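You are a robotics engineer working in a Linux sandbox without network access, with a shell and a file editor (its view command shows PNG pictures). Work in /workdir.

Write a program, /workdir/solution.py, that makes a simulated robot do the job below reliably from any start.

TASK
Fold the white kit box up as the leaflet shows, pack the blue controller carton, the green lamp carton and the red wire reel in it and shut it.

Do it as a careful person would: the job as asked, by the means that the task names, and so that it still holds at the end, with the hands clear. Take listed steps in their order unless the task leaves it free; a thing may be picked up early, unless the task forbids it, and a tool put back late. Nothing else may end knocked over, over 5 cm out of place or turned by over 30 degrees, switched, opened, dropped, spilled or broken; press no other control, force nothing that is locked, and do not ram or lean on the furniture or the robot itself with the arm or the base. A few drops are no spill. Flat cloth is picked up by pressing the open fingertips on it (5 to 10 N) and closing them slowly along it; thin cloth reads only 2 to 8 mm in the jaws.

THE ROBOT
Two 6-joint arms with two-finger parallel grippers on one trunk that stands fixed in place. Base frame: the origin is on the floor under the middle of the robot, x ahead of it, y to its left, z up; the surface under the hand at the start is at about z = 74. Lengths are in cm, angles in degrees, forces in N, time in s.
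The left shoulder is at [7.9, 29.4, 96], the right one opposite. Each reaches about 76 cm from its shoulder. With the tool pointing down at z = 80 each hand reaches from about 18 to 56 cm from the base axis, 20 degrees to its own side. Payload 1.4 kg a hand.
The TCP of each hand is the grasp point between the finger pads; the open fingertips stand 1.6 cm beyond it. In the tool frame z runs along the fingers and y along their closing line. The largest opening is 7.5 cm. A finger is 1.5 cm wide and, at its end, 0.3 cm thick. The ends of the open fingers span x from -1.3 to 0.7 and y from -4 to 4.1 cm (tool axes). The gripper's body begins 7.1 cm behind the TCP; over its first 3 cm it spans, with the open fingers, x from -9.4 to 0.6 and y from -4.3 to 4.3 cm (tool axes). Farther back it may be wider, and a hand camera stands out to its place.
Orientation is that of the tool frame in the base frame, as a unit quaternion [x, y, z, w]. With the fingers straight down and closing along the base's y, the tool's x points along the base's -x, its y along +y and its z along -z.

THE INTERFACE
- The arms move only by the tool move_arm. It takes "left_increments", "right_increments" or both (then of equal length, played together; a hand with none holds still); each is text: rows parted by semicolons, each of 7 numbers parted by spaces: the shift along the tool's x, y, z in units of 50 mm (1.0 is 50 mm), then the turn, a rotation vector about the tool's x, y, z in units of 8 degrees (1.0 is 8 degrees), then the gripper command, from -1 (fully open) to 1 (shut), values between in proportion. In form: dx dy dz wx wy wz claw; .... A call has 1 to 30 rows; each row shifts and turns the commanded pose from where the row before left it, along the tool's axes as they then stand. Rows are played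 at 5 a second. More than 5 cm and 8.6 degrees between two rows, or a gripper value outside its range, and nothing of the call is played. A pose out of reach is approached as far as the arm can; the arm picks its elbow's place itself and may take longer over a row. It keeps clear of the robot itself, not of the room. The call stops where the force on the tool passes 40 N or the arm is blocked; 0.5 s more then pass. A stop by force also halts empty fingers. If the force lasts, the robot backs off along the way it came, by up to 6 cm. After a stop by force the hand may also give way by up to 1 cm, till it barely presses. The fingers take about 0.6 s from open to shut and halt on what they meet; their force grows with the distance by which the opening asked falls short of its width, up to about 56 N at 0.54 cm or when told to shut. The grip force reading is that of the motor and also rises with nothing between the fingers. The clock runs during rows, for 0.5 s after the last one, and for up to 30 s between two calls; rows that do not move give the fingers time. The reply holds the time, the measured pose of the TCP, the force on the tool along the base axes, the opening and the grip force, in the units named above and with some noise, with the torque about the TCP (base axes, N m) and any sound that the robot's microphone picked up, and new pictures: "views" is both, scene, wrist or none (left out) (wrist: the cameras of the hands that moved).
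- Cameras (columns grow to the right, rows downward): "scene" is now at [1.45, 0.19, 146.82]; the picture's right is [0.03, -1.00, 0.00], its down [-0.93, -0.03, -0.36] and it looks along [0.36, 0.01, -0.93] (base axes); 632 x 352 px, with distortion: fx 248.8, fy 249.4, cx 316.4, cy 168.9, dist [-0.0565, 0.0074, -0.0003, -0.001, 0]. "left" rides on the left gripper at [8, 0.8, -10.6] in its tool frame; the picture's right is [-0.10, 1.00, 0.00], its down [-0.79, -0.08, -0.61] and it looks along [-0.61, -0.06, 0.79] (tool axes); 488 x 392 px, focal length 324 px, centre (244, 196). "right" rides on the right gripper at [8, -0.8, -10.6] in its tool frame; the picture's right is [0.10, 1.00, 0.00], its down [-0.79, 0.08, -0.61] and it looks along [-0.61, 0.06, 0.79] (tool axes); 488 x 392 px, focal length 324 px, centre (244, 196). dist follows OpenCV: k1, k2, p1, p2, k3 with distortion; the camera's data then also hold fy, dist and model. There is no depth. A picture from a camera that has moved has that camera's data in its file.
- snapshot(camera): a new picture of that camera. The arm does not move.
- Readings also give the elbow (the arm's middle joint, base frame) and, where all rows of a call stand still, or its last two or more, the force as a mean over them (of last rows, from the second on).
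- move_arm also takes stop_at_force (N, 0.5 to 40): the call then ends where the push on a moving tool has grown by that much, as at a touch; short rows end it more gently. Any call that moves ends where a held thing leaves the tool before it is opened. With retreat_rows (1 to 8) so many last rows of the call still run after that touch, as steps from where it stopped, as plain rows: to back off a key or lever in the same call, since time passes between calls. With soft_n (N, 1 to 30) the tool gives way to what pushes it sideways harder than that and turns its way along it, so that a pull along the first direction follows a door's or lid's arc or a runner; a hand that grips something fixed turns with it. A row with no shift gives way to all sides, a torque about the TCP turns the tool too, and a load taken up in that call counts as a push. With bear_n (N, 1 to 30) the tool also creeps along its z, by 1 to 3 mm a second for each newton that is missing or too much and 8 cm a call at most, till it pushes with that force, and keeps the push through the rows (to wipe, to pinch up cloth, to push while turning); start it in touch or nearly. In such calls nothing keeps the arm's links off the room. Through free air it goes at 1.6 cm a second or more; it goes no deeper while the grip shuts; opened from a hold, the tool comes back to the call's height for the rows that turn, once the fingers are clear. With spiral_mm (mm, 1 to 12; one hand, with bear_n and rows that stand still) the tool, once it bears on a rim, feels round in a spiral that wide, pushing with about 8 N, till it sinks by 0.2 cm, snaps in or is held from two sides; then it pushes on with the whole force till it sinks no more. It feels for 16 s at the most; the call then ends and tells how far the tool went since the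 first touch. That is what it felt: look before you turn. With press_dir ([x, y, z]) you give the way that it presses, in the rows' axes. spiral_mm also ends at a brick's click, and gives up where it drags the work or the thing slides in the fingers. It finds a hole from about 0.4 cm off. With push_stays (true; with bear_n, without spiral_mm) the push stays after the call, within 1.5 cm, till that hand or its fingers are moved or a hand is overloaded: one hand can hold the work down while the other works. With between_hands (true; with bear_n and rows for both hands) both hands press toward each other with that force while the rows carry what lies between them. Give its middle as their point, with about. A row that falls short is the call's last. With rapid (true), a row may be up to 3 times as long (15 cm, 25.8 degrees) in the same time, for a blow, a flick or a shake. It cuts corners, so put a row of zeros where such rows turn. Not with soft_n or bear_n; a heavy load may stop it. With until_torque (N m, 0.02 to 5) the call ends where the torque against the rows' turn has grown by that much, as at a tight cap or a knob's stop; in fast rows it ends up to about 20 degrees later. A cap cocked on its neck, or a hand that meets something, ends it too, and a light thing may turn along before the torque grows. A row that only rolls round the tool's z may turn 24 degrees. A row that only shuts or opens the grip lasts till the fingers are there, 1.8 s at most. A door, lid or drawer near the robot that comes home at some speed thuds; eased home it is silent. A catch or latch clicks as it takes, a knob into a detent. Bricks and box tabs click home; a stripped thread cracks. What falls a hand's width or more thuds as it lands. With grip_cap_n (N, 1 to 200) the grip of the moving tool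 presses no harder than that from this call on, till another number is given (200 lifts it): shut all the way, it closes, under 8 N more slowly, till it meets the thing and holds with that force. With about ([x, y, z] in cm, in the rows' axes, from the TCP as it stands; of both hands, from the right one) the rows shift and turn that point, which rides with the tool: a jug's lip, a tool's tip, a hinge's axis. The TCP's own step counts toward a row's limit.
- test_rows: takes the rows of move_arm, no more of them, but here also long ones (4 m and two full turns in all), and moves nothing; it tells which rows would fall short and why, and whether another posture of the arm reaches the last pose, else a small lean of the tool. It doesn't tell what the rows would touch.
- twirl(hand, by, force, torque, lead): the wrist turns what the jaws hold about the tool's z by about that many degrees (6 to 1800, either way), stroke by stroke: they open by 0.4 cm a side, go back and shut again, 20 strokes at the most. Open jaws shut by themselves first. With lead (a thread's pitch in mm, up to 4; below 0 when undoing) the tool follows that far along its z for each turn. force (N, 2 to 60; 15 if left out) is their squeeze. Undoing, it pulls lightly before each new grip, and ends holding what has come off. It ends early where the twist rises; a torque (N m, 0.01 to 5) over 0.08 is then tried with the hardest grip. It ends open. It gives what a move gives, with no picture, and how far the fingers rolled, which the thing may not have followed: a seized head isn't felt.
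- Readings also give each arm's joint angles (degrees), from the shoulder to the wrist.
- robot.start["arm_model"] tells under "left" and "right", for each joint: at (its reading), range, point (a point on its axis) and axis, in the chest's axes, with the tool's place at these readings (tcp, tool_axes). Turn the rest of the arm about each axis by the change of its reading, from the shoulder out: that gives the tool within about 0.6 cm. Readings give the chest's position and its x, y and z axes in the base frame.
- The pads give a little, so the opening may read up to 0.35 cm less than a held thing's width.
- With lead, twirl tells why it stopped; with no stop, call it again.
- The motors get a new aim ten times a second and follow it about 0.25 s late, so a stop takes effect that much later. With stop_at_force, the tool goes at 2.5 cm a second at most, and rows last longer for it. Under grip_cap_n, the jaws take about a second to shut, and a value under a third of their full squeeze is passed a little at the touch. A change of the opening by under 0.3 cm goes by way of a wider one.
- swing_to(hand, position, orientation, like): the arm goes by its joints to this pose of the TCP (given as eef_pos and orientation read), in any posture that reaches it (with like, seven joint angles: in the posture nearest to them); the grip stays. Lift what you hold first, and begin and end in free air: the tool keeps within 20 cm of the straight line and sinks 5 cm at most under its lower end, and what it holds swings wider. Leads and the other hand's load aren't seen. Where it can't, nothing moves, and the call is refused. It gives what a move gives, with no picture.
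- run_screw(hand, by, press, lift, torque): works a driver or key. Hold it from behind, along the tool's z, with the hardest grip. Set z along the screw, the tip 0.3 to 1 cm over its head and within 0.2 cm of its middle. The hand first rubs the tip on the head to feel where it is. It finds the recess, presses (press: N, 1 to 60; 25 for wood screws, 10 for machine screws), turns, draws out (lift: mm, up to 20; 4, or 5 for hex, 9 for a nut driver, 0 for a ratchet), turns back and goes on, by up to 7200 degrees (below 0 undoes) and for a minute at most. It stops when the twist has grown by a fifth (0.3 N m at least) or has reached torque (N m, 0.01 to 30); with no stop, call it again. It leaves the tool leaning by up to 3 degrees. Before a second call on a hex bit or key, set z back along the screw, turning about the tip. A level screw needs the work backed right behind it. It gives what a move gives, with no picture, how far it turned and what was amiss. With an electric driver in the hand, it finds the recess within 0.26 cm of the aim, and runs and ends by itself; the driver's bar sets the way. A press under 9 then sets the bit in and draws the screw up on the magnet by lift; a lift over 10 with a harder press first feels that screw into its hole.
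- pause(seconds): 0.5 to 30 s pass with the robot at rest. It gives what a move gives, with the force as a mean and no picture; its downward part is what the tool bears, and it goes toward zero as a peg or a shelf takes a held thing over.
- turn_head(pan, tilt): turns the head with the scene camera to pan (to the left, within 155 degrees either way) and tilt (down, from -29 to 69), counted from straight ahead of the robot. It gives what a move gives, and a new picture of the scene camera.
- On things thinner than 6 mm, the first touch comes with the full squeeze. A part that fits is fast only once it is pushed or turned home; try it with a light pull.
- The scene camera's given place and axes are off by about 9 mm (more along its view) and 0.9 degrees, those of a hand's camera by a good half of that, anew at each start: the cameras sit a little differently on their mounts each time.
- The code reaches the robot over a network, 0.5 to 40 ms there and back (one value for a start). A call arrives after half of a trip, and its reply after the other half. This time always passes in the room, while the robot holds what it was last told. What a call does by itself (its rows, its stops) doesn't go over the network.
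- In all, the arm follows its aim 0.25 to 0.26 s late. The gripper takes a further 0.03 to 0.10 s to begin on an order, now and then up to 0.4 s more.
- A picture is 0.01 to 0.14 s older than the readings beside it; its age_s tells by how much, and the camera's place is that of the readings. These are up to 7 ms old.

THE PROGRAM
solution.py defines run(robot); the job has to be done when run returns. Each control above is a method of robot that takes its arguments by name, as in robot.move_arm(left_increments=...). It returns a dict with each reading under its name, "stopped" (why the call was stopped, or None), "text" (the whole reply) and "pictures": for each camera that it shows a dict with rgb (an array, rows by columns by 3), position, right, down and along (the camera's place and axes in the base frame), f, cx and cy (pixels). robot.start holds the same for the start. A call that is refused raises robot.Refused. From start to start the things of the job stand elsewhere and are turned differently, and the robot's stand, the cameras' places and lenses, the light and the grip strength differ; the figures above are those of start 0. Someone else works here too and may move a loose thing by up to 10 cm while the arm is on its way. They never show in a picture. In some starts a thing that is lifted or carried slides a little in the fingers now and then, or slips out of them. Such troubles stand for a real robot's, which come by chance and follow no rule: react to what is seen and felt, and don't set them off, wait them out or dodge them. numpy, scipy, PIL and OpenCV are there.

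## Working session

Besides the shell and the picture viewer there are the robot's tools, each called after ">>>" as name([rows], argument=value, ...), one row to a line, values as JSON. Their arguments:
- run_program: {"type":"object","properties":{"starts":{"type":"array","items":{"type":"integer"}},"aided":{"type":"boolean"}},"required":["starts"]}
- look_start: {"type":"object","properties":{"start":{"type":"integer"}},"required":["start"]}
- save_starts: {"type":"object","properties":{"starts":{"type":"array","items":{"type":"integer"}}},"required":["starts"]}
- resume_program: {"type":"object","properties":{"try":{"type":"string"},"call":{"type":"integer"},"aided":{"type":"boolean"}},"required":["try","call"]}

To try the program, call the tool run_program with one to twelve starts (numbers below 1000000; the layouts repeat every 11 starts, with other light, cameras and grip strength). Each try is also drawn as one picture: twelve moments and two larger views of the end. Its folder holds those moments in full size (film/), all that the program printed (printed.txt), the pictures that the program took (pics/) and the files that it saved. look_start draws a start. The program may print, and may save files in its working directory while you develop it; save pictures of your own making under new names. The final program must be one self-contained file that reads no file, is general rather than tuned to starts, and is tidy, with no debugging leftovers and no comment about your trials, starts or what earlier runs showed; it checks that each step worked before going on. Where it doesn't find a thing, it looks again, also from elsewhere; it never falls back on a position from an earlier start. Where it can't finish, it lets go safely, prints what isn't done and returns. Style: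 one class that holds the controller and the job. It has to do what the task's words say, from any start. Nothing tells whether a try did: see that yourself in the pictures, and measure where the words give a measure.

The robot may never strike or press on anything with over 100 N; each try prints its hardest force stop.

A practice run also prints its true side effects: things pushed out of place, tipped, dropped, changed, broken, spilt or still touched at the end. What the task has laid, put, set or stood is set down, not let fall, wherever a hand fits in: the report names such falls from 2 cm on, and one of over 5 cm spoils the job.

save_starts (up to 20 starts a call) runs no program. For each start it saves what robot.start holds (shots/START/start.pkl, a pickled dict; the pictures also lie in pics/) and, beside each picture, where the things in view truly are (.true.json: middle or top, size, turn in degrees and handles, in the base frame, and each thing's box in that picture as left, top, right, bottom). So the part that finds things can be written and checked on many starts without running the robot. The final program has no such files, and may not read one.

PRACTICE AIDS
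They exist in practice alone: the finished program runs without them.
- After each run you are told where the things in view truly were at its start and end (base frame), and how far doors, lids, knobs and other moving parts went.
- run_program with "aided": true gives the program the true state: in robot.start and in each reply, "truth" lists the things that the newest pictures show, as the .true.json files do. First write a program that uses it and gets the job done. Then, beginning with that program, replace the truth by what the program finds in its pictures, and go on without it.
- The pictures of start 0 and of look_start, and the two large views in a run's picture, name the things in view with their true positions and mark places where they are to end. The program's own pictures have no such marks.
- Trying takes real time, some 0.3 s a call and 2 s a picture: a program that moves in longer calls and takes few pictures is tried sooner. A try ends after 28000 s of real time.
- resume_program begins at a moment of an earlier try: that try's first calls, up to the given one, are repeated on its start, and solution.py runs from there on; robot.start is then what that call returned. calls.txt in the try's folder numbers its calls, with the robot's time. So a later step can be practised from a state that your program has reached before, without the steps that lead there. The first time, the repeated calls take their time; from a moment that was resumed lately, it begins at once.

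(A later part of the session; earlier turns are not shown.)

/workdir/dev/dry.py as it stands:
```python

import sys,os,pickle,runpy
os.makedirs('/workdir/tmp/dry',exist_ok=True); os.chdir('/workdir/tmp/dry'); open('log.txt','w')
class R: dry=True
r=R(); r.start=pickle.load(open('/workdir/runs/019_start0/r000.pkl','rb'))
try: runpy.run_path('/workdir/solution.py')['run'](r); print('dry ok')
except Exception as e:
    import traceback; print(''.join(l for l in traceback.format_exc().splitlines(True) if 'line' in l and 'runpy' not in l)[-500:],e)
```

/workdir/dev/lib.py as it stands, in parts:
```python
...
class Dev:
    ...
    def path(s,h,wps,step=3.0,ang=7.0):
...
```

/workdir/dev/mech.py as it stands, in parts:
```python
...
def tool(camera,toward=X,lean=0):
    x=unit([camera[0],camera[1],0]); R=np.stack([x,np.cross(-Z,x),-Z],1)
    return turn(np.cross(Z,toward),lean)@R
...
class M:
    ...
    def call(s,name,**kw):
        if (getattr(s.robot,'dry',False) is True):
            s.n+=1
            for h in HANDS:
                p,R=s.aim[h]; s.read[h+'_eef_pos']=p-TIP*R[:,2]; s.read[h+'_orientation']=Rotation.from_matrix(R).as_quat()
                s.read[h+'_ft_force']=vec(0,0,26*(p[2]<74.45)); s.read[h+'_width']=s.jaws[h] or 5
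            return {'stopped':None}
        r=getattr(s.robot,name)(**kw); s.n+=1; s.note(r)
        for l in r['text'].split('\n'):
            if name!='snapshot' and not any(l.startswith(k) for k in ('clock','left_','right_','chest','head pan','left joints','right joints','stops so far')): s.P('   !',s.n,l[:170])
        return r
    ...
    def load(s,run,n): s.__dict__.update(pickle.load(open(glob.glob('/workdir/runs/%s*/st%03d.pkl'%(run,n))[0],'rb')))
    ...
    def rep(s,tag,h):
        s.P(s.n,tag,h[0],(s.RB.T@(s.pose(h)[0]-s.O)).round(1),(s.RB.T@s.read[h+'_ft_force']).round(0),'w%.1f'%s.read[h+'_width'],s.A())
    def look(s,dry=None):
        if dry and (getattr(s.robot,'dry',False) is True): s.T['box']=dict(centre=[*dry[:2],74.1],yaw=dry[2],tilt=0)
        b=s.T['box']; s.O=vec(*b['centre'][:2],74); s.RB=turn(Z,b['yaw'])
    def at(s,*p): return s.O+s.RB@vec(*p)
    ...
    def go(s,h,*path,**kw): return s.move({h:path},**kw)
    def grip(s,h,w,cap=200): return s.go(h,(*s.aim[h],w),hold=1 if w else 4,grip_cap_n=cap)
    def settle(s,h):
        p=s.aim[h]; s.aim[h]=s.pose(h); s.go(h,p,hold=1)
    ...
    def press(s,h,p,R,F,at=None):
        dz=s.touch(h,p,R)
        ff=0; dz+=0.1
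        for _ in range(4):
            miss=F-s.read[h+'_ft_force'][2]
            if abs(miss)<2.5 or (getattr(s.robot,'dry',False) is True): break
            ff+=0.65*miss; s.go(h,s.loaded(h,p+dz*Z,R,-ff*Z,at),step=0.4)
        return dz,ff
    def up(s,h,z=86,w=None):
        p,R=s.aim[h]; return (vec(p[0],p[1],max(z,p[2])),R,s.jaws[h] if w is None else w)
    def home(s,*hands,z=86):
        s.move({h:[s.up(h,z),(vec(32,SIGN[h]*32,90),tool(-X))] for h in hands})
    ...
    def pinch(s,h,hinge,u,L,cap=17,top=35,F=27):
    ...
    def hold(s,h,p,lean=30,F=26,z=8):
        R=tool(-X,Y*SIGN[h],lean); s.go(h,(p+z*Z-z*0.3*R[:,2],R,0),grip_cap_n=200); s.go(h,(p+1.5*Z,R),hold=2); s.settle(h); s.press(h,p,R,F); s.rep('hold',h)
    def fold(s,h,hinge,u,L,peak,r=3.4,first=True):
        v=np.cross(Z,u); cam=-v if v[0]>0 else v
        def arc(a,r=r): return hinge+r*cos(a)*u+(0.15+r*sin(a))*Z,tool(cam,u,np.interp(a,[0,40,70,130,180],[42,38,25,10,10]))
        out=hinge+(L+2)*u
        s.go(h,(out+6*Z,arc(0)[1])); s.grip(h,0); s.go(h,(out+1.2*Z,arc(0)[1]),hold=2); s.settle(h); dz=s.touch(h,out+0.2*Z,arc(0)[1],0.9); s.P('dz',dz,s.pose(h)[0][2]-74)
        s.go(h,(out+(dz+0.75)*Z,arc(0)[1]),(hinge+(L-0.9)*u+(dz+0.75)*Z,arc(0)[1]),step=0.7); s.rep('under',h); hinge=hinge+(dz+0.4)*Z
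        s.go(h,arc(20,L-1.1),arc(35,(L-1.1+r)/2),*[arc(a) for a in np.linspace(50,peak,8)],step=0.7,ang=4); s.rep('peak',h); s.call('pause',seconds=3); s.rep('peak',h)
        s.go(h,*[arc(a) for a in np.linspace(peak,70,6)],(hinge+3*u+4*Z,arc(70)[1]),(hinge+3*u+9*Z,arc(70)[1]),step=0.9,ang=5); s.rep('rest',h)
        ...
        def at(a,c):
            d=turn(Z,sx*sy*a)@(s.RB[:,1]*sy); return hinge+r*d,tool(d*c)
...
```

```bash
cd /workdir; cat runs/034_start0/log.txt
```

```text
282 holder off [ 0.3  -6.3   2.37] [ 0.01  0.01 -1.  ] [ 2. -2.  1.] 0.85 [90.3, 88.4, 89.8, 89.8, 90.3, 70.8, 109.4]
284 lean -4 [ 0.1  -5.48  2.46] [ 0.   -0.03 -1.  ] [ 1. -1.  4.] 0.89 [90.3, 88.4, 89.8, 89.8, 90.5, 71.4, 108.7]
285 lean -8 [-0.02 -5.23  2.57] [ 0.   -0.08 -1.  ] [ 1. -3.  7.] 0.96 [90.4, 88.5, 89.8, 89.8, 90.5, 74.2, 106.0]
   ! 286 heard: click, click
286 lean -12 [-0.07 -5.23  2.63] [ 0.   -0.15 -0.99] [ 1. -4.  8.] 1.15 [90.4, 88.7, 89.8, 89.8, 90.5, 79.7, 100.7]
287 lean 0 [ 0.18 -6.22  2.27] [-0.  0. -1.] [ 0. -0.  1.] 0.93 [90.4, 88.8, 89.8, 89.8, 90.3, 79.7, 100.7]
288 lean 5 [ 0.17 -6.31  2.29] [ 0.    0.09 -1.  ] [-2.  2.  3.] 0.89 [90.4, 88.8, 89.8, 89.8, 89.6, 79.7, 100.7]
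289 lean 0 [ 0.11 -5.99  2.32] [-0.    0.03 -1.  ] [ 4. -2.  1.] 0.89 [90.4, 88.8, 89.8, 89.8, 89.8, 79.7, 100.7]
291 down -0.5 [ 0.12 -6.14  2.15] [-0.    0.02 -1.  ] [-2.  0. 10.] 0.93 [90.4, 88.8, 89.8, 89.8, 89.8, 79.7, 100.7]
292 down -1.0 [ 0.12 -6.2   2.01] [-0.    0.02 -1.  ] [-0. -1. 14.] 0.93 [90.4, 88.8, 89.8, 89.8, 89.8, 79.7, 100.7]
293 down -1.5 [ 0.18 -6.16  1.59] [ 0.    0.02 -1.  ] [-0. -0. 15.] 0.93 [90.4, 88.8, 89.8, 89.8, 89.8, 79.7, 100.7]
294 down -2.0 [ 0.19 -6.19  1.05] [ 0.    0.02 -1.  ] [-1. -0. 14.] 0.93 [90.4, 88.8, 89.8, 89.8, 89.9, 79.7, 100.7]
297 wait [ 0.19 -6.09  1.2 ] [ 0.    0.02 -1.  ] [-0. -1.  1.] 1.63 [90.4, 88.8, 89.8, 89.8, 89.5, 79.3, 99.8]
298 wait [ 0.19 -6.09  1.2 ] [ 0.    0.02 -1.  ] [-0.  1. -0.] 1.63 [90.4, 88.8, 89.8, 89.8, 89.5, 79.3, 99.8]
299 wait [ 0.19 -6.1   1.19] [ 0.    0.02 -1.  ] [ 1. -1.  0.] 1.63 [90.4, 88.8, 89.8, 89.8, 89.5, 79.3, 99.8]
300 wait [ 0.19 -6.1   1.19] [ 0.01  0.02 -1.  ] [-1. -1.  0.] 1.63 [90.4, 88.8, 89.8, 89.8, 89.5, 79.3, 99.8]
301 wait [ 0.2  -6.1   1.18] [ 0.01  0.02 -1.  ] [0. 0. 1.] 1.63 [90.4, 88.8, 89.8, 89.8, 89.5, 79.3, 99.8]
302 wait [ 0.2  -6.1   1.18] [ 0.01  0.02 -1.  ] [ 0. -1.  1.] 1.63 [90.4, 88.8, 89.8, 89.8, 89.5, 79.3, 99.8]
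```

```bash
cd /workdir
cat > solution.py <<'E'
import sys; sys.path.insert(0,'/workdir/dev')
from mech import *
def run(robot):
    s=M(robot); s.load('034',296); s.n=302; h='left'; s.show=['FW','WT','IW','BW','LID','FL']
    s.grip(h,3); s.go(h,s.up(h,82)); s.home('right'); s.call('snapshot',camera='scene'); s.look()
    R=tool(Y); p=s.at(0,-6.2,5.6); s.go(h,(p+3*Z,R,0),(p+1.2*Z,R),hold=2,grip_cap_n=200); s.settle(h); s.press(h,p,R,24); s.rep('top',h)
    s.go(h,(p+3*Z,R)); s.rep('off',h); s.look()
    u=s.RB[:,1]
    s.pinch('right',s.at(0,24,0),u,4.2); s.look(); s.go('right',(s.at(0,32,8),tool(-X,u,30)))
    s.hold('left',s.at(0,15.5,0.3),lean=25)
    s.fold('right',s.at(0,24,0),u,4.2,185,r=2.8)
    p,R=s.aim['left']; s.go('left',(p+2*Z,R),(p+9*Z-2*u,R)); s.home('left','right'); s.call('snapshot',camera='scene'); s.rep('done',h)
E
timeout 100 python dev/dry.py
```

```text
dry ok
```

>>> resume_program(try="034_start0", call=302, aided=true)

```text
start 0: the program ran to its end; ended at 586 s after 63 calls; force stops 0; side effects: none; picture: runs/035_start0/film.png
truly, at the start (base frame, cm): white kit box middle [41.4, 5.3, 74.1], turned -72.0 degrees; blue controller carton middle [48.2, 29.4, 74.9], turned 101.0 degrees; white kit box inside top [41.6, 5.4, 74.3], turned -72.0 degrees; green lamp carton middle [53.8, -11.6, 74.9], turned 55.0 degrees; red wire reel middle [38.1, -16.1, 74.9], turned -119.0 degrees; white kit box left side middle [38.0, 16.0, 74.1], turned to -0.0 degrees (shut 90.0, open 0.0); white kit box left front ear middle [29.2, 13.2, 74.1], turned to -0.0 degrees (shut 90.0, open 0.0); white kit box left back ear middle [46.8, 18.8, 74.1], turned to 0.0 degrees (shut 90.0, open 0.0); white kit box front wall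 middle [32.6, 2.5, 74.1], turned to -0.0 degrees (shut 90.0, open 0.0); white kit box wall top middle [29.9, 1.7, 74.1], turned to -0.0 degrees (shut 90.0, open 0.0); white kit box back wall middle [50.2, 8.1, 74.1], turned to -0.0 degrees (shut 90.0, open 0.0); white kit box inner wall middle [27.1, 0.8, 74.1], turned to -0.0 degrees (shut 90.0, open 0.0); white kit box left lid wing middle [55.7, 20.4, 74.1], turned to 0.0 degrees (shut 90.0, open 0.0); white kit box lid middle [58.5, 10.7, 74.1], turned to -0.0 degrees (shut 90.0, open 0.0); white kit box right side middle [44.8, -5.4, 74.1], turned to -0.0 degrees (shut 90.0, open 0.0); white kit box right front ear middle [36.0, -8.2, 74.1], turned to -0.0 degrees (shut 90.0, open 0.0)
truly, at the end (base frame, cm): white kit box middle [38.2, 2.7, 74.2], turned -178.0 degrees; blue controller carton middle [48.2, 29.4, 74.9], turned 101.0 degrees; white kit box inside top [38.2, 2.6, 74.3], turned -178.0 degrees; green lamp carton middle [42.0, -39.5, 74.9], turned 55.0 degrees; red wire reel middle [29.9, -38.6, 74.9], turned -119.0 degrees; white kit box lid flap middle [39.2, -20.9, 76.2], turned to 99.7 degrees (shut 90.0, open 0.0); white kit box right lid wing middle [28.9, -15.9, 74.2], turned to 0.2 degrees (shut 90.0, open 0.0); white kit box lid middle [38.9, -15.2, 74.2], turned to -0.0 degrees (shut 90.0, open 0.0); white kit box wall top middle [38.0, 9.1, 79.2], turned to 91.2 degrees (shut 90.0, open 0.0); white kit box front wall middle [38.0, 9.4, 76.7], turned to 89.4 degrees (shut 90.0, open 0.0); white kit box inner wall middle [38.0, 8.7, 76.7], turned to 88.0 degrees (shut 90.0, open 0.0); white kit box left lid wing middle [49.0, -15.1, 74.2], turned to 0.3 degrees (shut 90.0, open 0.0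); white kit box back wall middle [38.6, -6.5, 74.2], turned to -0.0 degrees (shut 90.0, open 0.0); white kit box right side middle [29.5, 2.4, 76.7], turned to 89.3 degrees (shut 90.0, open 0.0); white kit box left back ear middle [44.8, -4.9, 76.7], turned to 57.2 degrees (shut 90.0, open 0.0); white kit box left side middle [46.8, 3.1, 76.7], turned to 90.3 degrees (shut 90.0, open 0.0)
truly, parts that move: white kit box left side turns from 90 (shut) to 0 (open) degrees: -0 at the start, -0 to 90.4 on the way, 90.3 at the end; white kit box left front ear turns from 90 (shut) to 0 (open) degrees: -0 at the start, -0 to -0 on the way, -0 at the end; white kit box left back ear turns from 90 (shut) to 0 (open) degrees: 0 at the start, 0 to 57.2 on the way, 57.2 at the end; white kit box front wall turns from 90 (shut) to 0 (open) degrees: -0 at the start, -0 to 90.5 on the way, 89.4 at the end; white kit box wall top turns from 90 (shut) to 0 (open) degrees: -0 at the start, -0 to 91.2 on the way, 91.2 at the end; white kit box back wall turns from 90 (shut) to 0 (open) degrees: -0 at the start, -0.9 to 1.7 on the way, -0 at the end; white kit box inner wall turns from 90 (shut) to 0 (open) degrees: -0 at the start, -0 to 109.4 on the way, 88 at the end; white kit box left lid wing turns from 90 (shut) to 0 (open) degrees: 0 at the start, 0 to 0.3 on the way, 0.3 at the end
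```

```bash
cd /workdir; cat runs/035_start0/log.txt
```

```text
316 top l [ 0.3 -6.6  4.9] [ 1.  2. 24.] w0.0 box 38.3 2.6 74.3 y-177 t1 FW=90 WT=91 IW=88
317 off l [-0.2 -6.1  8.1] [-0.  1. -2.] w0.0 box 38.3 2.6 74.2 y-177 t0 FW=89 WT=91 IW=88
325 press r [ 0.  26.3 -0.2] [-1. -3. 26.] w5.7 box 38.3 2.6 74.2 y-177 t0 FW=89 WT=91 IW=88
326 pinch r [ 0.1 26.3 -0.2] [-2.  1. 24.] w4.4 box 38.3 2.3 74.2 y-177 t0 FW=89 WT=91 IW=88
336 rolled r [ 0.  25.6  1.1] [-1. -0. 19.] w3.9 box 38.3 2.3 74.2 y-177 t0 FW=89 WT=91 IW=88 FL=39
338 free r [-0.1 26.4  5.7] [-2. -1. -1.] w5.7 box 38.3 2.5 74.2 y-177 t0 FW=89 WT=91 IW=88 FL=17
347 hold l [ 0.2 15.3  0.2] [-2. -7. 26.] w0.0 box 38.3 2.4 74.1 y-177 t0 WT=91 IW=88 FL=17
dz -0.6 -0.1975226740915872
359 under r [ 0.1 27.7 -0.1] [-2.  8.  2.] w0.0 box 38.3 2.4 74.2 y-177 t0 WT=91 IW=88 FL=17
360 peak r [ 0.1 21.9  0.3] [ 1.  6. 18.] w0.0 box 38.3 2.4 74.2 y-177 t0 WT=91 IW=88 FL=172
361 peak r [ 0.1 21.9  0.3] [ 1.  5. 18.] w0.0 box 38.3 2.4 74.2 y-177 t0 WT=91 IW=88 FL=172
362 rest r [-0.1 27.1  8.2] [ 0. -0. -1.] w0.0 box 38.3 2.4 74.2 y-177 t0 WT=91 IW=88 FL=100
365 done l [  4.8 -29.4  15.5] [-2. -0.  1.] w0.0 box 38.2 2.7 74.2 y-178 t0 FW=89 WT=91 IW=88 FL=100
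```

```bash
cd /workdir; ls; cat solution.py
```

```text
dev
pics
runs
shots
solution.py
start0
tmp
import sys; sys.path.insert(0,'/workdir/dev')
from mech import *
def run(robot):
    s=M(robot); s.load('034',296); s.n=302; h='left'; s.show=['FW','WT','IW','BW','LID','FL']
    s.grip(h,3); s.go(h,s.up(h,82)); s.home('right'); s.call('snapshot',camera='scene'); s.look()
    R=tool(Y); p=s.at(0,-6.2,5.6); s.go(h,(p+3*Z,R,0),(p+1.2*Z,R),hold=2,grip_cap_n=200); s.settle(h); s.press(h,p,R,24); s.rep('top',h)
    s.go(h,(p+3*Z,R)); s.rep('off',h); s.look()
    u=s.RB[:,1]
    s.pinch('right',s.at(0,24,0),u,4.2); s.look(); s.go('right',(s.at(0,32,8),tool(-X,u,30)))
    s.hold('left',s.at(0,15.5,0.3),lean=25)
    s.fold('right',s.at(0,24,0),u,4.2,185,r=2.8)
    p,R=s.aim['left']; s.go('left',(p+2*Z,R),(p+9*Z-2*u,R)); s.home('left','right'); s.call('snapshot',camera='scene'); s.rep('done',h)
```

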